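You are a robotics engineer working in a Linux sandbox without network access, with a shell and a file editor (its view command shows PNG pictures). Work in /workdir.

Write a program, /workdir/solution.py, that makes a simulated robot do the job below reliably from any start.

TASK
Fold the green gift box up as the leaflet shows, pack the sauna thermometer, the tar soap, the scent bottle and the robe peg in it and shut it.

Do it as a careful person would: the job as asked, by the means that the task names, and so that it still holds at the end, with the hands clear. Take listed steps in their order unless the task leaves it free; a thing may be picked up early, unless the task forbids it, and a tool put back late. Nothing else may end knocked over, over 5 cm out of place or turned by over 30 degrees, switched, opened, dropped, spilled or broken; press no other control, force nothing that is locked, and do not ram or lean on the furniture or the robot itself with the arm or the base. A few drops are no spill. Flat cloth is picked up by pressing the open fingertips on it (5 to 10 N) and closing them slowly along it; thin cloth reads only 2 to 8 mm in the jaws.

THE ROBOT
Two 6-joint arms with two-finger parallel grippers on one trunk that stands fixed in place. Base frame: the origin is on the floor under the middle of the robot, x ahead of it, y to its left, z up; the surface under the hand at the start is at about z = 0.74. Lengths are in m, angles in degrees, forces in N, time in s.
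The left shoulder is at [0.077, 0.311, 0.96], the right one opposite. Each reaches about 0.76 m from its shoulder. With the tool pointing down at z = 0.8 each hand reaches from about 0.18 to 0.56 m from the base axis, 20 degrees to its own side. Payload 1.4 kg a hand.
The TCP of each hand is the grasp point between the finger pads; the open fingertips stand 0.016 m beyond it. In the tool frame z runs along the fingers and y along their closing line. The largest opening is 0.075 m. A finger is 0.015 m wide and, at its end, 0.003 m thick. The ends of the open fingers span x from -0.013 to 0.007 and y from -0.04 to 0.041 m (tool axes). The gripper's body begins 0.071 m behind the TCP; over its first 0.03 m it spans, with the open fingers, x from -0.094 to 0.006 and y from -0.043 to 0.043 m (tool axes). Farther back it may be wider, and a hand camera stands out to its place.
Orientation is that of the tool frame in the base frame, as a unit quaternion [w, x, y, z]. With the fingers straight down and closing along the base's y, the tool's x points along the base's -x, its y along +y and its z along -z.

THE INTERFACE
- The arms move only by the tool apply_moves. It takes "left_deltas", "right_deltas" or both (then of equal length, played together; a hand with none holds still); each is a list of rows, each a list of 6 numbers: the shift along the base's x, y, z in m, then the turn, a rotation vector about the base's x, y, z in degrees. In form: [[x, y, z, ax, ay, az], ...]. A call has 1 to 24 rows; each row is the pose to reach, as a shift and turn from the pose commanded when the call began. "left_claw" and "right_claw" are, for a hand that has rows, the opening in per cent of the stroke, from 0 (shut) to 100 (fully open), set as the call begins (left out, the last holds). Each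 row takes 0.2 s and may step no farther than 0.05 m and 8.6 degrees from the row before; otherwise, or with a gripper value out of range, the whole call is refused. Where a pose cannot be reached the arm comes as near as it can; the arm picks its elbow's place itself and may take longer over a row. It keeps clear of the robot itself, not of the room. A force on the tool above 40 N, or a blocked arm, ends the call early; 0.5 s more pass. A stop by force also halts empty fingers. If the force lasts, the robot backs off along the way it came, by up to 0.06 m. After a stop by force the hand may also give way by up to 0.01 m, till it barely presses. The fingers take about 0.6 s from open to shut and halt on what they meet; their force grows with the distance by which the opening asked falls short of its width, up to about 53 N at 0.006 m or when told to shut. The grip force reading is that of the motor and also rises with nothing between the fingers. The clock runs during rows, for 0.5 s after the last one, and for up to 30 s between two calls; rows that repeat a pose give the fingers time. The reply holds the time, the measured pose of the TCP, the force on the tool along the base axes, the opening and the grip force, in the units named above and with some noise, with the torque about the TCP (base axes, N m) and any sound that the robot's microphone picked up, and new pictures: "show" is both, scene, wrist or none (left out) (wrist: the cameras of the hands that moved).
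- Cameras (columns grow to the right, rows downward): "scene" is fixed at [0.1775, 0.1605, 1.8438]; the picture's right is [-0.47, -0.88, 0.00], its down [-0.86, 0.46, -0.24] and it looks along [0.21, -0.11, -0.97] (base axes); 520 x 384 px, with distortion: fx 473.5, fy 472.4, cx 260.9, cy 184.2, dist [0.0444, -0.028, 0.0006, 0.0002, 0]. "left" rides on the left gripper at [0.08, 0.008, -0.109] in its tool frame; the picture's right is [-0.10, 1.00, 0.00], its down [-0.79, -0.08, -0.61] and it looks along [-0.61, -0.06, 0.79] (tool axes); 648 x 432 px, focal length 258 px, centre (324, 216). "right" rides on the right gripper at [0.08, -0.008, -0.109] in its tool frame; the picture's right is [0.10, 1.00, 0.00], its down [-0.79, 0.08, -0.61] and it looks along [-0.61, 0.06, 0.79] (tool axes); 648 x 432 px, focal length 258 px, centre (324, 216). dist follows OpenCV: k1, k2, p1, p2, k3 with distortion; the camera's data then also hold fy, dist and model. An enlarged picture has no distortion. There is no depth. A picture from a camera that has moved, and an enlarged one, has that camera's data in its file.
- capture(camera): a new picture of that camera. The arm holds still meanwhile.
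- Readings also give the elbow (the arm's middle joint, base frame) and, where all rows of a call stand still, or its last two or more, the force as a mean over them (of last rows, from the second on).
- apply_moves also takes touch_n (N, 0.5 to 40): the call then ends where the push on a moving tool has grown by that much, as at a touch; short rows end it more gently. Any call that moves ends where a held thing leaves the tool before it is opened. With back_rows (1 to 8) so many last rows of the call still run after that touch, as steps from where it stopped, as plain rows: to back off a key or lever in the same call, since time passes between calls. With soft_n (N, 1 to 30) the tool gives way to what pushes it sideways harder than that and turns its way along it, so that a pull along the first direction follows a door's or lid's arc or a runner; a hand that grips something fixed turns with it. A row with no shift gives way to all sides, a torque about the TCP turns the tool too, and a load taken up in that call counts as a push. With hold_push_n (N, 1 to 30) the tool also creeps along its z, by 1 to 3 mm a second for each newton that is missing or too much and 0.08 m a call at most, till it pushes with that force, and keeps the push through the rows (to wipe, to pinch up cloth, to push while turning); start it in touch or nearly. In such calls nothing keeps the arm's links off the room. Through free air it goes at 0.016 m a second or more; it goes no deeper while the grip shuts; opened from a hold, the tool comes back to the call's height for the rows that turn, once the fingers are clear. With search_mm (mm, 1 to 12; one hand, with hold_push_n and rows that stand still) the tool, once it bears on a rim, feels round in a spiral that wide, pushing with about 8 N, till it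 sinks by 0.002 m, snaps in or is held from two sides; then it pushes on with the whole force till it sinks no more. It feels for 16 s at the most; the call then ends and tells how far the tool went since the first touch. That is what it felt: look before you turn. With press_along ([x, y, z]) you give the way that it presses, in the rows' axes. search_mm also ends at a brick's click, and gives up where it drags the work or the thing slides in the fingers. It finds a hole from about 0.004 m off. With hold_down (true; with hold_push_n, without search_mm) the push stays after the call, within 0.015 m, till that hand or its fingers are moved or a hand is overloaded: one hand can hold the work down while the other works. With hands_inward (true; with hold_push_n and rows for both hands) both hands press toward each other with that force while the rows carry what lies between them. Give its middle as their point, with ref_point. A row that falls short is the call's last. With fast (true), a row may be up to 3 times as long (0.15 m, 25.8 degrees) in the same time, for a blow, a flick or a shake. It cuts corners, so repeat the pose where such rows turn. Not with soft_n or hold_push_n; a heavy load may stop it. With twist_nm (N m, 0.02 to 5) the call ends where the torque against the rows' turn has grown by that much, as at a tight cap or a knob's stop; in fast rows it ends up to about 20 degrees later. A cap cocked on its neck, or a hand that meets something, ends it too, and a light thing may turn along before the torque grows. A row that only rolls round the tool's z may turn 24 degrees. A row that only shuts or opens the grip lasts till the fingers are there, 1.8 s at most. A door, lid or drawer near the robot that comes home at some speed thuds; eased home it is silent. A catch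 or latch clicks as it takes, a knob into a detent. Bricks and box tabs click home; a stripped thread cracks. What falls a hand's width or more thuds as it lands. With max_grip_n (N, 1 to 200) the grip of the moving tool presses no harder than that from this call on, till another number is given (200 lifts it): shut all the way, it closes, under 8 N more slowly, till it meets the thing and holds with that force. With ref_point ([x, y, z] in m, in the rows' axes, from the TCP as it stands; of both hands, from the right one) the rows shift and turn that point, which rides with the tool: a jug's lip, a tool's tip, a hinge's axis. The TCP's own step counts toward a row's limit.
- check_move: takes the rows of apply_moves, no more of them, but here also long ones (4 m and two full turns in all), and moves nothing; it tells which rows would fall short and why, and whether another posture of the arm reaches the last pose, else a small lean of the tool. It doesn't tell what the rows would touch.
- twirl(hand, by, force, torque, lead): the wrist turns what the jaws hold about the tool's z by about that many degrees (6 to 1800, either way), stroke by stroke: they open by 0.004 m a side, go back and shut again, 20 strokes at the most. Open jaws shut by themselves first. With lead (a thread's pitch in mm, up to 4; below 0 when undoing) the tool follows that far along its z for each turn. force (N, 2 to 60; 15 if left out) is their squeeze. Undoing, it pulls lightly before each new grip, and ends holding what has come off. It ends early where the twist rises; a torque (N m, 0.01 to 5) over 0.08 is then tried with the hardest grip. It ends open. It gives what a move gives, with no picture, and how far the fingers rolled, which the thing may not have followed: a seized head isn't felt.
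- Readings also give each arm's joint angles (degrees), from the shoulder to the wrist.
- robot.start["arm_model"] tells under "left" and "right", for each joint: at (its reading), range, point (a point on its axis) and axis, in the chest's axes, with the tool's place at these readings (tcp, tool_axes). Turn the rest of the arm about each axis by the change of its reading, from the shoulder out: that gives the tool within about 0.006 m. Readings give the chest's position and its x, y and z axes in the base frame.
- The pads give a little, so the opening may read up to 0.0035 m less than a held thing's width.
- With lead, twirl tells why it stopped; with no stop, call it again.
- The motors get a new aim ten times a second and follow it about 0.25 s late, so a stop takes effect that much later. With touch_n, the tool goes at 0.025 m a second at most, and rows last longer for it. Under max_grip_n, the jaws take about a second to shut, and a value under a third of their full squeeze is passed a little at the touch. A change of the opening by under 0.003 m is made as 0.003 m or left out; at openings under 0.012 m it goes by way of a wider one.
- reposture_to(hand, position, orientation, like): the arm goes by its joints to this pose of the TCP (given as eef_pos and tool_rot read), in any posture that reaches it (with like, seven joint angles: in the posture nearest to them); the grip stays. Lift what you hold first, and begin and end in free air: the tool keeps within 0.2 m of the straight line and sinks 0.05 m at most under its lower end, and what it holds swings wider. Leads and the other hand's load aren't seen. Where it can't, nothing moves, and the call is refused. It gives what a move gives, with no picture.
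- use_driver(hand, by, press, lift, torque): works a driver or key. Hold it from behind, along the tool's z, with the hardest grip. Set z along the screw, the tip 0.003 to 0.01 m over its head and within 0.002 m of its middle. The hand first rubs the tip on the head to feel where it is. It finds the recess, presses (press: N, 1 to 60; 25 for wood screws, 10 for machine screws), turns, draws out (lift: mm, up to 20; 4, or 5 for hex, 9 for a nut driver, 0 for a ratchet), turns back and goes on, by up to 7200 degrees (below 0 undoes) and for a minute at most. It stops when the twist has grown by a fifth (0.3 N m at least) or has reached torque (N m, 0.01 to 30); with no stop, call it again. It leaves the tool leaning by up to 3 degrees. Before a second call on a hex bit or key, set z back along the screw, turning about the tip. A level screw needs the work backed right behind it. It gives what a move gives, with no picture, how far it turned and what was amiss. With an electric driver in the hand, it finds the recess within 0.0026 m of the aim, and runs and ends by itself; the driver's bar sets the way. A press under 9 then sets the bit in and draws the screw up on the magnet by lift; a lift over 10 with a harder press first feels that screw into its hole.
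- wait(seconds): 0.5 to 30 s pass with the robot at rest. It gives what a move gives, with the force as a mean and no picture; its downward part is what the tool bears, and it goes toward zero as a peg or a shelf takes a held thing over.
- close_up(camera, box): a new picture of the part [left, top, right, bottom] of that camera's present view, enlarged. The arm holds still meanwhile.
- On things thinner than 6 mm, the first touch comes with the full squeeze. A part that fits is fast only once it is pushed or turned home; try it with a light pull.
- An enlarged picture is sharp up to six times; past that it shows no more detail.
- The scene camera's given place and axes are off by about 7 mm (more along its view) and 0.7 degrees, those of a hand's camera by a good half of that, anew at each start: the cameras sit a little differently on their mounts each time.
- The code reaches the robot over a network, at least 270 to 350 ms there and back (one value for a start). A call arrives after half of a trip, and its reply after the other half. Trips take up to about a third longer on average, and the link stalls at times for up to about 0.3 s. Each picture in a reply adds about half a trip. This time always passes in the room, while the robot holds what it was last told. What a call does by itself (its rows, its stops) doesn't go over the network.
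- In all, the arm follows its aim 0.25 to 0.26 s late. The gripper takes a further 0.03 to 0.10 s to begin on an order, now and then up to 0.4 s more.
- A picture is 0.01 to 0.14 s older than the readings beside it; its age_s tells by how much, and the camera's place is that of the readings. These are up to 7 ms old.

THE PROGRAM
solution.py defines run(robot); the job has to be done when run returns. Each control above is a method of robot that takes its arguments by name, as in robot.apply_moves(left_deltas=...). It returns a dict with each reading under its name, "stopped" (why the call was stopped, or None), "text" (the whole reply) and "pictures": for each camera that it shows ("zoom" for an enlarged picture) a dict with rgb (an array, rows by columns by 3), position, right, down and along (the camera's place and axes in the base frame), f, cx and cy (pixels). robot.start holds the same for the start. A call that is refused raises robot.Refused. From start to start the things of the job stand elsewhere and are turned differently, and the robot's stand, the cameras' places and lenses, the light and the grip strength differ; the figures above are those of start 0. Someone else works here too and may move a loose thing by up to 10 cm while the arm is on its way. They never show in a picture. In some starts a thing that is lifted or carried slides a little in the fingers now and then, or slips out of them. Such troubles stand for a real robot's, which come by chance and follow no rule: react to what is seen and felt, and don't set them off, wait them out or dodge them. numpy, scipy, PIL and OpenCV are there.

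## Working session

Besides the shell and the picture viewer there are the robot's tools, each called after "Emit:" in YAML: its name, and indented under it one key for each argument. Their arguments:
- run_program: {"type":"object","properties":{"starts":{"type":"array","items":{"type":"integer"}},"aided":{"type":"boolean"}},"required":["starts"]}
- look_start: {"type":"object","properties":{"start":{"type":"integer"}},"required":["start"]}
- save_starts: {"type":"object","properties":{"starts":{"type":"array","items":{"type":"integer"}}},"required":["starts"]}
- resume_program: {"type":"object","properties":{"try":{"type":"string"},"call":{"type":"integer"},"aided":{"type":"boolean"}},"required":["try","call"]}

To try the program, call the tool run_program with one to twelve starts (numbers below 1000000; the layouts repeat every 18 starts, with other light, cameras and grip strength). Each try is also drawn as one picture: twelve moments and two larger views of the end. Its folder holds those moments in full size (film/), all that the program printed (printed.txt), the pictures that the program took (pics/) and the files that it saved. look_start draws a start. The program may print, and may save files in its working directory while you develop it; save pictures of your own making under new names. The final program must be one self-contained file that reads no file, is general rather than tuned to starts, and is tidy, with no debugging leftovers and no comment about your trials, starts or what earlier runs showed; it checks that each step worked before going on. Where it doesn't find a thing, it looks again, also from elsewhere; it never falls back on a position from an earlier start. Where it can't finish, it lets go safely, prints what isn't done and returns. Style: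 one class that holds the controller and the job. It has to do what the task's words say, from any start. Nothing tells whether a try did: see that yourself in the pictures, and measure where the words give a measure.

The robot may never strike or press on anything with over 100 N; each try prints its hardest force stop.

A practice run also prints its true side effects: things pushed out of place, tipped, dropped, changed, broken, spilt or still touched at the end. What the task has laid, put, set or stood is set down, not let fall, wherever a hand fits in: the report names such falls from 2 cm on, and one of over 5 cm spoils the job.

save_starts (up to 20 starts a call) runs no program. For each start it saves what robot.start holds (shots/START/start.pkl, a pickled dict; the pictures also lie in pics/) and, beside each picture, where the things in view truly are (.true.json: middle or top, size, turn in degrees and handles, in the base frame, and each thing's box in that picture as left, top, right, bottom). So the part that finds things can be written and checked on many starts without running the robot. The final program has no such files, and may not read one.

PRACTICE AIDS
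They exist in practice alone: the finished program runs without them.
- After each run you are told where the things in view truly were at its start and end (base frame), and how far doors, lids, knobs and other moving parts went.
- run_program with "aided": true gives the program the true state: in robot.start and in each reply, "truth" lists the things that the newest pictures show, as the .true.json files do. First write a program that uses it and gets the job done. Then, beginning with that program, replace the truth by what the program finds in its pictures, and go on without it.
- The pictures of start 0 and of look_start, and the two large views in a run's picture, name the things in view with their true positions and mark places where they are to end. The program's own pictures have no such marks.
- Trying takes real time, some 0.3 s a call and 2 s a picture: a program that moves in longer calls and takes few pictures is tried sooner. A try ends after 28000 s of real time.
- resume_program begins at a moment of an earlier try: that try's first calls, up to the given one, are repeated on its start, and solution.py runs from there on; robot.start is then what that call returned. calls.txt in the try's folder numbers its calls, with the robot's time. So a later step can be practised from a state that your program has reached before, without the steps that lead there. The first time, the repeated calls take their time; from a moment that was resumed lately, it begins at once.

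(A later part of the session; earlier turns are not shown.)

```bash
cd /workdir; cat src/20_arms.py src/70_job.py
```

```text
class Unfinished(Exception):
    """A part of the job that can't be done."""


class BoxPacker:
    """The arms' controller, the seeing and the job."""

    def __init__(self, robot):
        self.robot = robot
        self.reply = robot.start
        self.box = None
        self.angles = dict.fromkeys(PANELS, 0.)
        self.loose = []
        self.clicks = 0
        self.leaflet = None
        self.things = {}
        self.models = dict(THINGS)
        self.fumbled = set()
        self.bare = np.zeros(GRID.shape[:2], bool)
        self.set_up_arms(mirrored=False)

    # ------------------------------------------------------------------ the arms' model

    def set_up_arms(self, mirrored):
        """Builds the arms' models from what the robot tells of itself."""
        start = self.robot.start
        self.mirrored = mirrored
        self.flip = MIRROR if mirrored else np.eye(4)
        chest = self.flip @ pose(np.array(start['chest axes']).T, start['chest position'])
        self.arms = {}
        for hand, name in zip((L, R), (R, L) if mirrored else (L, R)):
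            model = start['arm_model'][name]
            points = apply(chest, np.array(model['point'])[JOINTS])
            axes = np.array([unit(chest[:3, :3] @ model['axis'][j]) for j in JOINTS]) * self.flip[1, 1]
            twists = np.zeros((6, 4, 4))
            twists[:, :3, :3] = np.cross(np.eye(3), axes[:, None])
            twists[:, :3, 3] = np.cross(points, axes)
            left, _, right = np.linalg.svd(np.array(model['tool_axes']).T)
            self.arms[hand] = arm = SimpleNamespace(
                name=name, points=points, axes=axes, twists=twists, zero=np.array(model['at'])[JOINTS],
                limits=np.array(model['range'], float)[JOINTS], offset=np.zeros(6), base=np.eye(4), mount=MOUNT[hand],
                tcp=chest @ pose(left @ right, model['tcp']) @ self.flip,
                white=start['pictures'][name]['rgb'][350:420, 240:400].mean((0, 1)))
            arm.limits[2, 0] = LEAST_ELBOW
            arm.home = arm.zero
            arm.home = self.solve(hand, tool([.33, .25 * SIDE[hand], .88]))
        self.take_reply(self.reply)
        self.restart()

    def chain(self, hand, joints):
        """The TCP's pose, and each joint's place and axis, at these joint angles."""
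        arm = self.arms[hand]
        sin, cos = sincos((joints - arm.zero)[:, None, None])
        frames = [np.eye(4)]
        for step in np.eye(4) + sin * arm.twists + (1 - cos) * arm.twists @ arm.twists:
            frames.append(frames[-1] @ step)
        frames = np.array(frames)
        points = (frames[1:, :3, :3] @ arm.points[..., None])[..., 0] + frames[1:, :3, 3]
        return frames[6] @ arm.tcp, points, (frames[1:, :3, :3] @ arm.axes[..., None])[..., 0]

    def forward(self, hand, joints):
        return self.arms[hand].base @ self.chain(hand, joints)[0] @ TIP

    def solve(self, hand, goal, joints=None, spare=2, give=(.002, 12)):
        """The joint angles that bring the hand to a pose, or None; at a joint's limit it may be off by give."""
        arm = self.arms[hand]
        goal = inverse(arm.base) @ goal
        low, high = (arm.limits + arm.offset[:, None] + [spare, -spare]).T
        joints, step = arm.home if joints is None else joints, np.zeros(6)
        for _ in range(40):
            joints = np.clip(joints + step, low, high)
            tcp, points, axes = self.chain(hand, joints)
            tip = tcp @ TIP
            error = np.r_[goal[:3, 3] - tip[:3, 3], .04 * np.radians(rotvec(goal @ inverse(tip)))]
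            slopes = np.c_[np.cross(axes, tip[:3, 3] - points), .04 * axes]
            while True:
                step = np.degrees(np.linalg.solve(slopes @ slopes.T + 5e-5 * np.eye(6), slopes @ error))
                blocked = (step > 0) & (joints >= high) | (step < 0) & (joints <= low)
                if not blocked.any():
                    break
                slopes[blocked] = 0
            if np.abs(step).max() < .005:
                break
            step *= min(1, 20 / np.abs(step).max())
        return joints if np.less(apart(tip, goal), give).all() else None

    def loads(self, hand, joints, wrench):
        """The joints' torques under a wrench at the fingertips, and how far the hand's weight bends them."""
        tcp, points, axes = self.chain(hand, joints)
        torques = np.cross(axes, (tcp @ TIP)[:3, 3] - points) @ wrench[:3] + axes @ wrench[3:]
        lever = points[4] + apply(tcp, [-.044, 0, -.1]) - 2 * points[3]
        return torques, np.eye(6)[3] * GEAR_GIVE[3] * (axes[3] @ np.cross(lever, -6.87 * Z))

    def ahead(self, hand, joints, wrench, lean=0):
        """The joint angles to ask for, so that the soft arm comes to the given ones and exerts the wrench."""
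        torques, sag = self.loads(hand, joints, wrench)
        return joints - self.arms[hand].offset + torques * (MOTOR_GIVE + GEAR_GIVE) + (BAND + PLAY) * lean - sag - DROOP

    def command(self, hand, *aim):
        return self.chain(hand, self.ahead(hand, *aim))[0]

    def posture(self, hand):
        """The joint angles as read, less their give, and the pose's small rest beyond the model."""
        arm = self.arms[hand]
        torques, sag = self.loads(hand, arm.read_joints, arm.wrench)
        joints = arm.read_joints + sag - PLAY * arm.lean - GEAR_GIVE * torques
        return joints, inverse(self.chain(hand, arm.read_joints)[0]) @ arm.read

    def placed(self, hand, posture):
        """Where the TCP truly is in a posture."""
        arm = self.arms[hand]
        return arm.base @ self.chain(hand, posture[0] + arm.offset)[0] @ posture[1]

    def tip(self, hand):
        return self.placed(hand, self.posture(hand)) @ TIP

    def goal(self, hand):
        return self.forward(hand, self.arms[hand].joints)

    def body(self, hand, joints):
        """Spheres that cover the hand and the forearm."""
        tcp, points, _ = self.chain(hand, joints)
        links = np.r_[np.linspace(points[4], points[3], 3), np.linspace(points[3], points[2], 6)[1:]]
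        return np.r_[np.c_[apply(tcp @ TIP, SPHERES[:, :3]), SPHERES[:, 3]], np.c_[links, np.full(8, .036)]]

    def off_platform(self, hand, joints):
        """How far a hand is from the robot's platform and from its own shoulder and upper arm."""
        centres, radii = np.split(self.body(hand, joints), [3], 1)
        shoulder = np.linalg.norm(centres - SHOULDER[hand] - Z * .19, axis=1) - .062
        upper_arm = np.linspace(*self.chain(hand, joints)[1][1:3], 10)[:7]
        gaps = np.linalg.norm(centres[:, None] - upper_arm, axis=2).min(1) - .04
        gaps[len(SPHERES):] = np.inf
        return (np.min([to_block(centres, *PLATFORM), shoulder, gaps], 0) - radii[:, 0]).min()

    def off_leaflet(self, spheres):
        if self.leaflet is None:
            return 1
        return (to_block(apply(inverse(self.leaflet), spheres[:, :3]), *LEAFLET) - spheres[:, 3]).min()

    def clearance(self, hand, joints):
        return min(self.off_platform(hand, joints), self.off_leaflet(self.body(hand, joints)))

    def leeway(self, hand, goal):
        """How much room a hand has at a pose, or -1 if it can't get there."""
        joints = self.solve(hand, goal, spare=5, give=(.002, .1))
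        return -1 if joints is None or joints[2] > 152 else self.clearance(hand, joints)

    def reaches(self, hand, goal, room=.012):
        return self.leeway(hand, goal) > room

    # ------------------------------------------------------------------ moving

    def take_reply(self, reply):
        """Notes the readings and the clicks of a reply."""
        self.reply = reply
        self.clicks += reply.get('text', '').count('click')
        for arm in self.arms.values():
            real, *vector = unit(reply[arm.name + '_tool_rot'])
            turn = rotation(unit(vector) * 2 * heading([real, np.linalg.norm(vector)]))
            arm.read = self.flip @ pose(turn, reply[arm.name + '_eef_pos']) @ self.flip
            arm.read_joints = np.array(reply[arm.name + '_joint angles'])[JOINTS]
            arm.width = reply[arm.name + '_grip_width']

    def restart(self):
        """Takes the measured poses for the commanded ones, as the robot does after a stop."""
        for hand, arm in self.arms.items():
            arm.asked, arm.wrench, arm.lean = arm.read, np.zeros(6), np.zeros(6)
            arm.joints = self.posture(hand)[0] + arm.offset

    def anchor(self, hand):
        """Makes the commanded pose known again by asking for it outright."""
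        arm = self.arms[hand]
        asked = self.command(hand, arm.joints, np.zeros(6), arm.lean)
        real = self.flip @ asked @ self.flip
        turn = rotvec(real)
        sin, cos = sincos(np.linalg.norm(turn) / 2)
        try:
            self.take_reply(self.robot.reposture_to(
                hand=arm.name, position=real[:3, 3].tolist(), orientation=[cos, *(sin * unit(turn)).tolist()],
                like=self.reply[arm.name + '_joint angles']))
            arm.asked = arm.read if self.reply['stopped'] else asked
        except self.robot.Refused:
            pass

    def deltas(self, hand, frames):
        arm = self.arms[hand]
        first = self.flip @ arm.asked @ self.flip
        rows = [self.flip @ frame @ self.flip for frame in frames]
        return [np.r_[row[:3, 3] - first[:3, 3], rotvec(row @ inverse(first))].tolist() for row in rows]

    def move(self, ways, jaws=None, grip=None, step=.015, turn=6, ramp=6, hold=0, by_joints=False):
        """Moves hands together through their lists of aims, each a pose or a pose with a wrench.

        jaws gives the openings and grip the squeeze. A row is at most step long, turns by turn and
        changes the force by ramp; hold rows stand still at the end.
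        """
        paths = {hand: [(self.arms[hand].joints, self.arms[hand].wrench)] for hand in ways}
        for index in range(max(map(len, ways.values()))):
            legs, count = {}, 1
            for hand, way in ways.items():
                aim = way[min(index, len(way) - 1)]
                end, wrench = aim if isinstance(aim, tuple) else (aim, np.zeros(6))
                joints, before = paths[hand][-1]
                start = self.forward(hand, joints)
                distance, angle = apart(start, end)
                count = max(count, distance / step, angle / turn, np.linalg.norm(wrench - before) / ramp)
                legs[hand] = joints, start, end, before, wrench
            count = int(np.ceil(count - .01))
            for hand, (first, start, end, before, wrench) in legs.items():
                last = self.solve(hand, end) if by_joints else first
                for part in np.arange(1, count + 1) / count:
                    if not by_joints:
                        last = self.solve(hand, blend(start, end, part), last, give=(.004, 15))
                    if last is None:
                        raise RuntimeError(f'a pose is out of the {self.arms[hand].name} hand\'s reach')
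                    joints = first + (last - first) * part if by_joints else last
                    paths[hand].append((joints, before + (wrench - before) * part))
        options = {self.arms[hand].name + '_claw': float(np.clip(100 * width / STROKE, 0, 100))
                   for hand, width in (jaws or {}).items()}
        if grip:
            options['max_grip_n'] = grip
        self.send({hand: path[1:] + path[-1:] * hold for hand, path in paths.items()}, options)

    def send(self, paths, options):
        """Plays paths of joint angles and wrenches on the robot; a stop raises a RuntimeError."""
        rows = {hand: [self.arms[hand].asked] for hand in paths}
        for points in zip(*paths.values()):
            ahead = {}
            for hand, (joints, wrench) in zip(paths, points):
                arm = self.arms[hand]
                arm.lean = np.clip(arm.lean + (joints - arm.joints) / .25, -1, 1)
                arm.joints, arm.wrench = joints, wrench
                ahead[hand] = self.command(hand, joints, wrench, arm.lean)
            count = 1 + int(np.max([np.divide(apart(rows[hand][-1], ahead[hand]), (.048, 8.3)) for hand in rows]))
            for hand, row in rows.items():
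                row += [blend(row[-1], ahead[hand], part / count) for part in range(1, count + 1)]
        total = len(rows[hand]) - 1
        for part in np.array_split(np.arange(total) + 1, -(-total // 24)):
            for hand, row in rows.items():
                arm = self.arms[hand]
                options[arm.name + '_deltas'] = self.deltas(hand, [row[index] for index in part])
                arm.asked = row[part[-1]]
            self.take_reply(self.robot.apply_moves(**options))
            if self.reply['stopped'] or 'out of reach' in self.reply['text']:
                self.restart()
                raise RuntimeError(self.reply['stopped'] or 'a hand fell short of its pose')

    def go(self, hand, *aims, jaw=None, **options):
        self.move({hand: aims}, None if jaw is None else {hand: jaw}, **options)

    def raised(self, hand, frame, height):
        """The pose lifted to this height over the table, or as far toward it as the arm reaches."""
        for part in (1, .7, .4):
            higher = lifted(frame, max(0, TABLE + height - frame[2, 3]) * part)
            if self.solve(hand, higher) is not None:
                return higher
        return frame

    def route(self, hand, goal, height, aside, count):
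        """Poses that lead a hand to its goal at a height, clear of the leaflet and the platform."""
        way = [self.raised(hand, end, height) for end in (self.goal(hand), goal)]
        first, last = (self.solve(hand, end) for end in way)
        if first is None or last is None:
            raise RuntimeError(f'a pose is out of the {self.arms[hand].name} hand\'s reach')
        room = min(.03, self.clearance(hand, first), self.clearance(hand, last)) - .004
        for joints in np.linspace(first, last, count)[1:-1]:
            stop = self.raised(hand, shift(0, aside * SIDE[hand], 0) @ self.forward(hand, joints), height)
            inward = unit((SHOULDER[hand] - stop[:3, 3]) * [1, 1, 0])
            detours = [shift(*inward * far + Z * up) @ stop for up in (0, .04, .08)
                       for far in (0, .02, -.02, .04, -.04, .06, .08, .1, .13, .16)]
            free = next((detour for detour in detours if self.reaches(hand, detour, room)), None)
            way.insert(-1, max(detours, key=partial(self.leeway, hand)) if free is None else free)
        return way + [goal]

    def between(self, *poses):
        """The gap between the left and the right arm at these poses."""
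        joints = list(map(self.solve, SIDE, poses))
        if any(part is None for part in joints):
            return 0
        left, right = map(self.body, SIDE, joints)
        return (np.linalg.norm(left[:, None, :3] - right[:, :3], axis=2) - left[:, 3:] - right[:, 3]).min()

    def headroom(self):
        """How high a hand must be to pass over the front panels."""
        end = apply(panel_frames(self.angles)['inner wall'], [0, -.186, 0])
        return end[2] + .035 * (self.angles['front wall'] > 35)

    def travel(self, goals, jaws=None, height=.09, **options):
        """Takes hands to their poses over everything that lies on the table, and round each other."""
        height = max(height, self.headroom())
        count = max(6, *(int(apart(self.goal(hand), goal)[0] / .05) for hand, goal in goals.items()))
        for aside in (0, .025, .05):
            routes = {hand: self.route(hand, goal, height, aside, count) for hand, goal in goals.items()}
            if len(routes) < 2 or min(map(self.between, routes[L][1:-2], routes[R][1:-2])) > .025:
                break
        self.move(routes, jaws, **{'grip': 200, 'step': .04, 'turn': 7.5, 'by_joints': True, **options})
        for hand, goal in goals.items():
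            if apart(self.tip(hand), goal)[0] > .012:
                self.anchor(hand)

    @staticmethod
    def rest(hand):
        return tool([.3, .42 * SIDE[hand], .93])

    def park(self, *hands):
        self.travel({hand: self.rest(hand) for hand in hands})

    def let_go(self):
        """Opens both hands a little, draws them back and makes their poses known again."""
        for opening in (.02, 0, 0):
            free = []
            for hand, arm in self.arms.items():
                with suppress(RuntimeError):
                    self.go(hand, self.goal(hand), jaw=arm.width + opening, grip=200, hold=1)
                with suppress(RuntimeError):
                    back = self.goal(hand) @ shift(0, 0, -.03)
                    self.go(hand, back, self.raised(hand, back, .11), step=.02)
                    free.append(hand)
            if len(free) == 2:
                with suppress(RuntimeError):
                    for hand in free:
                        self.anchor(hand)
                    return self.park(L, R)

    def wait(self, seconds):
        self.take_reply(self.robot.wait(seconds=seconds))

    def photo(self, hand, level=0):
        """A picture from a hand's camera of what lies at a level over the table, white-balanced on the grey gripper."""
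        arm = self.arms[hand]
        rgb = self.straightened(hand, self.robot.capture(camera=arm.name)['pictures'][arm.name])
        return SimpleNamespace(hand=hand, rgb=rgb, posture=self.posture(hand), width=arm.width, level=level)

    def straightened(self, hand, picture):
        white = self.arms[hand].white
        rgb = picture['rgb'] * (white[1] / white)
        return np.ascontiguousarray(rgb[:, ::-1] if self.mirrored else rgb, np.float32)

    def camera(self, photo):
        return lifted(self.placed(photo.hand, photo.posture), -photo.level) @ self.arms[photo.hand].mount

    # ------------------------------------------------------------------ the job

    def attempt(self, act):
        """Does something, and lets go if it goes wrong; tells whether it went well."""
        try:
            act()
            return True
        except RuntimeError as trouble:
            self.note(trouble)
            self.let_go()
            return False

    def insist(self, act):
        """Does something, and begins anew if it goes wrong."""
        if not any(self.attempt(act) for _ in range(3)):
            raise Unfinished('the arms are hindered')

    def achieve(self, failure, act, done, tries=5, look=True):
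        """Acts and looks again till something is done; with no failure named, the job goes on without it."""
        for _ in range(tries):
            if done():
                return
            self.attempt(act)
            if look:
                self.insist(self.observe)
        if failure and not done():
            raise Unfinished(failure)

    def note(self, trouble):
        print('Trying again:', trouble)

    def locate_blank(self):
        """Finds the blank and the leaflet roughly; gives the photos that show them."""
        for further in (False, True, False):
            survey = self.survey(further)
            self.box = self.find_blank(survey)
            if self.box is not None:
                self.leaflet = self.find_leaflet(survey)
                return survey
        raise Unfinished('the flat box is nowhere to be seen')

    def look_around(self):
        """Finds the blank, calibrates the arms on it, and maps the table."""
        survey = self.locate_blank()
        if self.box[1, 1] > 0:
            self.leaflet = None
            self.set_up_arms(mirrored=True)
            self.let_go()
            survey = self.locate_blank()
        chance = np.random.default_rng(0)
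        for last in (False, False, True):
            self.park(L, R)
            photos = [photo for hand in SIDE for photo in self.blank_photos(hand, 10, chance)]
            agreeing = [self.calibrate(photos, most) for most in (60, 30, 8)]
            if agreeing[-1] >= 17 or last:
                break
            survey = self.locate_blank()
        self.first_box, self.leaflet = self.box, self.find_leaflet(survey)
        self.map_table(survey + photos)
        self.search(list(THINGS), survey)
        self.stations = {station: self.plan_station(station) for station in STATIONS}

    def steps(self):
        """The job's steps in their order, each under the words that tell what it does."""
        return {'find the box and the things': self.look_around,
                'make room on the table': self.clear_table,
                'look at the blank again': self.observe,
                **{f'fold up the {name}': partial(self.fold_edge, name) for name in ('far side', 'near side')},
                **{f'fold in the {end} ears': partial(self.fold_ears, end) for end in ('far', 'near')},
                'roll and lock the front wall': self.fold_front,
                **{f'fold up the {name}': partial(self.fold_edge, name) for name in ('far wing', 'near wing', 'flap')},
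                'bring the box into reach of both hands': partial(self.place_box, 'lid'),
                **{f'pack the {name}': partial(self.pack, name) for name in THINGS},
                'shut the lid': self.close_lid,
                'press the front wall level': self.press_front,
                'take the hands away': partial(self.park, L, R)}

    def run(self):
        """Does the steps in turn; where one can't be done, lets go and tells what is left."""
        steps = self.steps()
        try:
            for words in list(steps):
                self.insist(steps[words])
                del steps[words]
        except Exception as trouble:
            with suppress(self.robot.Refused):
                self.let_go()
            print(f'The job is not finished: {trouble}. Still to do: {"; ".join(steps)}.')
```

```bash
cd /workdir; cat tools/wl; ls runs/132_start334 | head -30; tools/wl 132_start334 360 460 | cut -c1-230 | head -130
```

```text
#!/bin/bash
# wl run from to : watch lines between two call numbers
awk -v a=$2 -v b=$3 '{n=substr($1,2)+0} n>=a && n<=b' /workdir/runs/$1/log.txt | sed 's/ [0-9]*s\] ~//; s/^\[//; s/achieve:[0-9]*>//g; s/  */ /g' | cut -c1-${W:-170}
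calls.txt
end.pkl
film
film.png
log.txt
pics
printed.txt
s0.pkl
s1.pkl
s10.pkl
s11.pkl
s12.pkl
s13.pkl
s14.pkl
s15.pkl
s2.pkl
s3.pkl
s4.pkl
s5.pkl
s6.pkl
s7.pkl
s8.pkl
s9.pkl
shots.pkl
solution.py
360 853s] seen 0.348,0.232,180 e0,-1,0.1 fw=94
360 853s] MARK s8
362 858s] check err 6,-5,-0.1
363 shif01 b[0 1] l[2 -2 -1]w30F1
364 shif02 b[-1 2] l[3 -1 -2]w9F2
365 shif03 b[-39 5] l[3 -1 -2]w9F3
366 shif05 b[-1 3] l[2 -1 -2]w28F3
367 shif06 b[-1 3] l[3 0 0]w28F1
370 873s] seen 0.386,0.227,179 e0,-0,0.1 
373 nip:47 b[0 0] r[1 0 2]w66F26
374 883s] TEXT ['stopped in row 2 (right hand): the force on the tool passed its limit at 40 N (the readings are from after the stop); the commanded pose is now the measu
374 nip:48 b[0 1] r[0 0 0]w63F2
374 883s] TROUBLE stopped in row 2 (right hand): the force on the tool passed its limit at 40 N (the readings are from after the stop); the commanded pose is now the meas
375 let_02 b[0 1] l[0 0 0]w75F1
376 let_05 b[0 1] l[2 1 0]w75F2
377 let_02 b[0 0] r[-2 -2 1]w75F2
378 let_05 b[0 0] r[3 2 -3]w75F2
384 900s] seen 0.386,0.227,179 e0,-1,0.0 
387 nip:47 b[0 1] r[1 0 2]w66F26
388 911s] TEXT ['stopped in row 2 (right hand): the force on the tool passed its limit at 40 N (the readings are from after the stop); the commanded pose is now the measu
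388 nip:48 b[1 1] r[0 0 0]w63F3
388 911s] TROUBLE stopped in row 2 (right hand): the force on the tool passed its limit at 40 N (the readings are from after the stop); the commanded pose is now the meas
389 let_02 b[1 1] l[0 0 0]w75F1
390 let_05 b[1 1] l[2 1 0]w75F3
391 let_02 b[1 1] r[0 -3 0]w75F1
392 let_05 b[1 1] r[4 1 -3]w75F2
398 928s] seen 0.385,0.227,179 e-0,-0,-0.1 
401 nip:47 b[0 0] r[2 1 1]w65F25
402 938s] TEXT ['stopped in row 2 (right hand): the force on the tool passed its limit at 40 N (the readings are from after the stop); the commanded pose is now the measu
402 nip:48 b[1 1] r[1 0 0]w62F4
402 938s] TROUBLE stopped in row 2 (right hand): the force on the tool passed its limit at 40 N (the readings are from after the stop); the commanded pose is now the meas
403 let_02 b[1 1] l[1 0 0]w75F2
404 let_05 b[1 1] l[2 1 1]w75F1
405 let_02 b[1 0] r[-1 -2 0]w75F1
406 let_05 b[1 0] r[3 2 -4]w75F1
412 955s] seen 0.385,0.227,179 e0,-0,0.1 
415 nip:47 b[0 1] r[2 0 2]w66F25
416 966s] TEXT ['stopped in row 2 (right hand): the force on the tool passed its limit at 40 N (the readings are from after the stop); the commanded pose is now the measu
416 nip:48 b[1 1] r[0 0 0]w63F2
416 966s] TROUBLE stopped in row 2 (right hand): the force on the tool passed its limit at 40 N (the readings are from after the stop); the commanded pose is now the meas
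417 let_02 b[1 1] l[1 0 0]w75F1
418 let_05 b[1 1] l[1 1 1]w75F2
419 let_02 b[-1 0] r[-1 -2 0]w75F3
420 let_05 b[-1 0] r[3 1 -3]w75F3
426 983s] seen 0.386,0.227,179 e0,-1,0.1 
429 nip:47 b[0 1] r[1 -1 2]w66F24
430 993s] TEXT ['stopped in row 2 (right hand): the force on the tool passed its limit at 40 N (the readings are from after the stop); the commanded pose is now the measu
430 nip:48 b[1 1] r[0 0 0]w63F2
430 993s] TROUBLE stopped in row 2 (right hand): the force on the tool passed its limit at 40 N (the readings are from after the stop); the commanded pose is now the meas
431 let_02 b[1 1] l[0 0 0]w75F1
432 let_05 b[1 1] l[1 1 1]w75F2
433 let_02 b[0 1] r[-1 -2 0]w75F1
434 let_05 b[0 1] r[2 1 -3]w75F5
440 1010s] seen 0.385,0.227,180 e-0,-1,0.0 
443 nip:47 b[0 1] r[1 0 2]w65F25
444 1021s] TEXT ['stopped in row 2 (right hand): the force on the tool passed its limit at 40 N (the readings are from after the stop); the commanded pose is now the meas
444 nip:48 b[1 1] r[0 0 0]w62F2
444 1021s] TROUBLE stopped in row 2 (right hand): the force on the tool passed its limit at 40 N (the readings are from after the stop); the commanded pose is now the mea
445 let_02 b[1 1] l[0 0 0]w75F1
446 let_05 b[1 1] l[2 1 1]w75F4
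447 let_02 b[1 1] r[-1 -2 0]w75F1
448 let_05 b[1 1] r[2 0 -3]w75F2
454 1038s] seen 0.385,0.227,180 e-0,-1,0.1 
457 nip:47 b[0 0] r[2 0 2]w66F24
458 nip:48 b[1 1] r[4 1 2]w64F25
459 nip:49 b[2 0] r[4 1 2]w58F25
460 nip:51 nw=17 b[0 -1] r[3 2 0]w41F17
```

```bash
cd /workdir; sed -n '370,376p' runs/132_start334/calls.txt | cut -c1-400; grep -n "^\[#\?37[34] \|^\[45[789] \|^\[460 " runs/132_start334/log.txt | cut -c1-700 | head; cat dev/har.py | head -150
```

```text
370 873.5 s capture
371 878.8 s apply_moves
372 879.1 s capture
373 882.2 s apply_moves
374 883.3 s apply_moves
375 884.5 s apply_moves
376 885.9 s apply_moves
211:[373 882s] ~ nip:47  b[0 0] r[1 0 2]w66F26
212:[374 883s] TEXT ['stopped in row 2 (right hand): the force on the tool passed its limit at 40 N (the readings are from after the stop); the commanded pose is now the measured one'] rows 2 <genexpr>:1952>fold_edge:1639>achieve:1960>fold:1632>nip:1548
213:[374 883s] ~ nip:48  b[0 1] r[0 0 0]w63F2
214:[374 883s] TROUBLE stopped in row 2 (right hand): the force on the tool passed its limit at 40 N (the readings are from after the stop); the commanded pose is now the measured one | attempt:1943>fold:1632>nip:1548>go:637>move:610>send:19>send:76>send:634
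265:[457 1047s] ~ nip:47  b[0 0] r[2 0 2]w66F24
266:[458 1049s] ~ nip:48  b[1 1] r[4 1 2]w64F25
267:[459 1050s] ~ nip:49  b[2 0] r[4 1 2]w58F25
268:[460 1053s] ~ nip:51 nw=17 b[0 -1] r[3 2 0]w41F17
"""development harness: logging, truth, checkpoints"""
import sys, pickle, time, os, traceback
sys.path.insert(0,'/workdir/dev')
from sol import *
np.set_printoptions(precision=4,suppress=True,linewidth=200,formatter={'int':str})
TN={'front wall':'front wall','wall top':'wall top','inner wall':'inner wall','back wall':'back wall','lid':'lid','lid flap':'flap'}
for a,b in (('right','near'),('left','far')):
    for k in ('side','front ear','back ear'): TN[f'{a} {k}']=f'{b} {k}'
    TN[f'{a} lid wing']=f'{b} wing'
def short(k): return 'front' if k=='front wall' else ''.join(w[0] for w in k.split()) if ' ' in k else k
class Wrap:
    def __init__(s,robot): s._r=robot; s.n=0; s.start=robot.start; s.Refused=robot.Refused; s.truth={}; s.fresh=set(); s.f=open('log.txt','w'); s.t=robot.start.get('t',0); s.note(robot.start)
    def note(s,r):
        T=r.get('truth') or []
        if T: s.fresh=set()
        for t in T: k=t['name'].replace('green gift box ',''); s.truth[k]=t; s.fresh.add(k)
        s.t=r.get('t',s.t)
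    def log(s,*a): print(f'[{s.n} {s.t:.0f}s]',*a,file=s.f,flush=True)
    def __getattr__(s,k):
        f=getattr(s._r,k)
        def g(**a):
            s.n+=1; r=f(**a); s.note(r)
            if k in('apply_moves','wait','reposture_to'):
                ex=[l for l in r['text'].split('\n') if not l.startswith(('t:','left_','right_','chest','left joints','right joints','stops so far'))]
                if ex: s.log('TEXT',ex,'rows',len(a.get('left_deltas',a.get('right_deltas',[]))),where())
            return r
        return g
def where(): return '>'.join(f'{f.name}:{f.lineno}' for f in traceback.extract_stack() if f.filename.endswith('sol.py') and f.name not in('send','move','go','run','attempt','insist'))
class Dev(BoxPacker):
    def __init__(s,robot,src=None):
        w=Wrap(robot); s.shots=[]; s.W=np.eye(4)
        if src:
            d=pickle.load(open(f'/workdir/runs/{src}.pkl','rb')); w.n=d.pop('_n'); t=d.pop('_truth'); t.update(w.truth); w.truth=t
            s.__dict__.update(d); s.robot=w; fix(s)
        else: super().__init__(w)
    def log(s,*a): s.robot.log(*a)
    def mark(s,tag):
        d={k:v for k,v in s.__dict__.items() if k not in('robot','shots')}; d['models']={k:SimpleNamespace(width=v.width,top=v.top,parts=[0]*len(v.parts)) for k,v in s.models.items()}; d['_n']=s.robot.n; d['_truth']=s.robot.truth
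        d['reply']={k:v for k,v in s.reply.items() if k!='pictures'}
        pickle.dump(d,open(tag+'.pkl','wb')); s.log('MARK',tag)
    def tangles(s):
        o={}
        for k,v in TN.items():
            if s.mirrored: v=v.replace('near','@').replace('far','near').replace('@','far')
            if k in s.robot.truth: o[v]=s.robot.truth[k]['now']
        return o
    def tbox(s,raw=False):
        T=s.robot.truth; b=T['green gift box']; ang={v:T[k]['now'] for k,v in TN.items() if k in T}; F=panel_frames(ang)
        P=[[0,0]];Q=[b['centre'][:2]]; B=on_table(*b['centre'][:2],b['yaw'])
        for k,v in TN.items():
            if k in s.robot.fresh and 'ear' not in k and 'wing' not in k:
                P.append(apply(F[v],PANELS[v].pivot)[:2]); Q.append(T[k]['pivot'][:2])
        if len(P)>2:
            P=np.array(P);Q=np.array(Q); p=P-P.mean(0);q=Q-Q.mean(0); a=heading([(p*q).sum(),(p[:,0]*q[:,1]-p[:,1]*q[:,0]).sum()])
            B=on_table(*(Q.mean(0)-rotation(Z*a)[:2,:2]@P.mean(0)),a)
        if s.mirrored: B=MIRROR@B@np.diag([-1.,1,1,1])
        return B if raw else s.W@B
    def tthing(s,k):
        t=s.robot.truth[k]; T=pose(rotation(Z*t['yaw']),t['centre'])
        return s.W@s.flip@T@s.flip
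    def align(s): s.W=s.box@inverse(s.tbox(True)); s.log('align',s.W[:2,3]*1000,round(heading(s.W[:,0]),2))
    def photo(s,hand,level=0):
        p=super().photo(hand,level); aided=bool(s.robot.truth)
        s.shots.append(dict(level=level,hand=hand,rgb=cv2.imencode('.jpg',np.clip(p.rgb+.5,0,255).astype(np.uint8),[cv2.IMWRITE_JPEG_QUALITY,97,cv2.IMWRITE_JPEG_SAMPLING_FACTOR,cv2.IMWRITE_JPEG_SAMPLING_FACTOR_444])[1],posture=p.posture,where=where(),n=s.robot.n,cam=s.camera(p),box=s.box,angles=dict(s.angles),loose=list(s.loose),
            goal=s.goal(hand),tip=s.tip(hand),dq=p.posture[0]+s.arms[hand].offset-s.arms[hand].joints,lean=s.arms[hand].lean,width=s.arms[hand].width,
            **(dict(tbox=s.tbox(True),tangles=s.tangles(),truth=dict(s.robot.truth),fresh=set(s.robot.fresh)) if aided else {})))
        return p
    USE_TRUTH=False
    def state(s,a=None):
        a=a or s.tangles(); B=s.tbox()
        return f"box {B[0,3]:.3f},{B[1,3]:.3f},{heading(B[:,0])%360:.0f} "+' '.join(f'{short(k)}={v:.0f}' for k,v in a.items() if abs(v)>.5)
    def trace(s,tag):
        if s.robot.truth: s.log(tag,s.state(),'e',*[((s.tip(h)-s.goal(h))[:3,3]@s.box[:3,:3]*1000).round().astype(int) for h in (L,R)])
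    watch=None
    def send(s,paths,options):
        try: super().send(paths,options)
        finally:
            if 'travel' not in where():
                w=where().split('>'); w=(['dev:0']+[x for x in w if x and not x.startswith(('go_front','step','<lambda','achieve','hold_down','lift_off'))])[-1]; extra=''
                if s.robot.truth and s.box is not None:
                    a=s.tangles(); old=getattr(s,'was',{}); s.was=a
                    extra=' '.join(f'{short(k)}={v:.0f}' for k,v in a.items() if abs(v-old.get(k,0))>1.5 or k in (s.watch or ()))+' b'+str((inverse(s.box)@s.tbox())[:2,3].__mul__(1000).round().astype(int))
                s.log('~',w[:4]+w.split(':')[1][-2:],extra,*[f"{h[0]}{((s.tip(h)-s.goal(h))[:3,3]@s.box[:3,:3]*1000).round().astype(int)}w{s.arms[h].width*1000:.0f}F{np.linalg.norm(s.reply[s.arms[h].name+'_contact_force']):.0f}" for h in paths if s.box is not None])
    def note(s,t): s.log('TROUBLE',t,'|','>'.join(f'{f.name}:{f.lineno}' for f in traceback.extract_tb(t.__traceback__)))
    def calibrate(s,photos,most):
        r=super().calibrate(photos,most); e=np.sort(s.last_errors); s.log('cal',len(e),r,e[[len(e)//2,-2,-1]].round(1))
        if s.robot.truth: s.align()
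        return r
    clicks=0; loose=[]
    def measure(s,photos,names):
        before=s.box; super().measure(photos,names); aided=bool(s.robot.truth)
        if not aided:
            if names!=(): s.log('seen',f"{s.box[0,3]:.3f},{s.box[1,3]:.3f},{heading(s.box[:,0])%360:.0f}",' '.join(f'{short(k)}={v:.0f}' for k,v in s.angles.items() if k in names))
            return
        d=inverse(s.tbox())@s.box; a=s.tangles(); e=f'{d[0,3]*1000:.0f},{d[1,3]*1000:.0f},{heading(d[:,0]):.1f}'
        if names==():
            if np.linalg.norm(d[:2,3])>.004: s.log('check err',e)
            if s.USE_TRUTH: s.box=s.tbox()
            return
        last=getattr(s,'shown',{}); s.shown=a; B=s.tbox()
        s.log(f'seen {B[0,3]:.3f},{B[1,3]:.3f},{heading(B[:,0])%360:.0f} e{e}',' '.join(f'{short(k)}={v:.0f}'+(f'({s.angles[k]-v:+.0f})' if abs(s.angles[k]-v)>2.5 else '') for k,v in a.items() if k in names and (abs(v-last.get(k,0))>2 or abs(s.angles[k]-v)>3.5)))
        if s.USE_TRUTH: s.box=s.tbox(); s.angles.update(a)
    def find_thing(s,name,photos,*around):
        F=super().find_thing(name,photos,*around); e=''
        if F is not None and name in s.robot.truth: d=inverse(s.tthing(name))@F; e=f"err {d[0,3]*1000:.0f},{d[1,3]*1000:.0f},{heading(d[:,0]):.0f} at {F[0,3]:.2f},{F[1,3]:.2f} tilt {s.robot.truth[name]['tilt']}"
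        s.log('thing',name[-6:],len(photos),f'{s.last_score:.2f}',e,*[f'LIE{i+1}' for i,m in enumerate(TIPPED.get(name,[])) if m is s.models[name]]); return F
    def slip(s,name,hand,grip):
        v=super().slip(name,hand,grip); s.log('slip',round(s.last_score,2),(v@s.box[:3,:3]*1000).round(1)); return v
    def play(s,last=99,first=None):
        first=getattr(s,'step',0) if first is None else first
        for i,step in enumerate(s.steps().values()):
            if first<=i<=last: s.step=i; s.insist(step); s.step=i+1; s.mark(f's{i}')
    def save(s):
        s.mark('end')
        pickle.dump(s.shots,open('shots.pkl','wb'))
def fix(b):
    b.__dict__.setdefault('fumbled',set()); b.models={k:next((m for m in TIPPED.get(k,[]) if m.width==v.width and m.top==v.top and len(m.parts)==len(v.parts)),THINGS[k]) for k,v in getattr(b,'models',THINGS).items()}
    for p in getattr(b,'overview',[]): p.__dict__.setdefault('level',0)
    for a in b.arms.values(): a.limits[2,0]=LEAST_ELBOW
class Shot(SimpleNamespace):
    def __getattr__(s,k):
        if k!='rgb': raise AttributeError(k)
        s.rgb=cv2.imdecode(s.jpg,1).astype(np.float32); return s.rgb
def load(run,tag='end'):
    d=pickle.load(open(f'/workdir/runs/{run}/{tag}.pkl','rb')); b=Dev.__new__(Dev); b.__dict__.update(d); fix(b)
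    S=pickle.load(open(f'/workdir/runs/{run}/shots.pkl','rb'))
    for x in S: x['jpg']=x.pop('rgb')
    return b,[Shot(**{'level':0,**x}) for x in S]
def source(robot):
    import glob,re
    t=robot.start['t']
    if t<1: return None
    for f in sorted(glob.glob('/workdir/runs/*/log.txt'))[::-1]:
        for m in list(re.finditer(r'^\[\d+ (\d+)s\] MARK (\w+)',open(f).read(),re.M))[::-1]:
            if abs(int(m[1])-t)<3:
                p=f[14:-7]+m[2]; r=pickle.load(open(f'/workdir/runs/{p}.pkl','rb'))['reply']
                if all(np.abs(np.subtract(r[k],robot.start[k])).max()<.002 for k in('left_eef_pos','right_eef_pos')): return p
    raise Exception('no checkpoint')
def guarded(robot,job,src=None,cls=Dev):
    src=src or source(robot)
    b=cls(robot,src)
    try: job(b)
    except Exception: b.log(traceback.format_exc()); print(traceback.format_exc().split('\n')[-2])
    finally: b.save()
```

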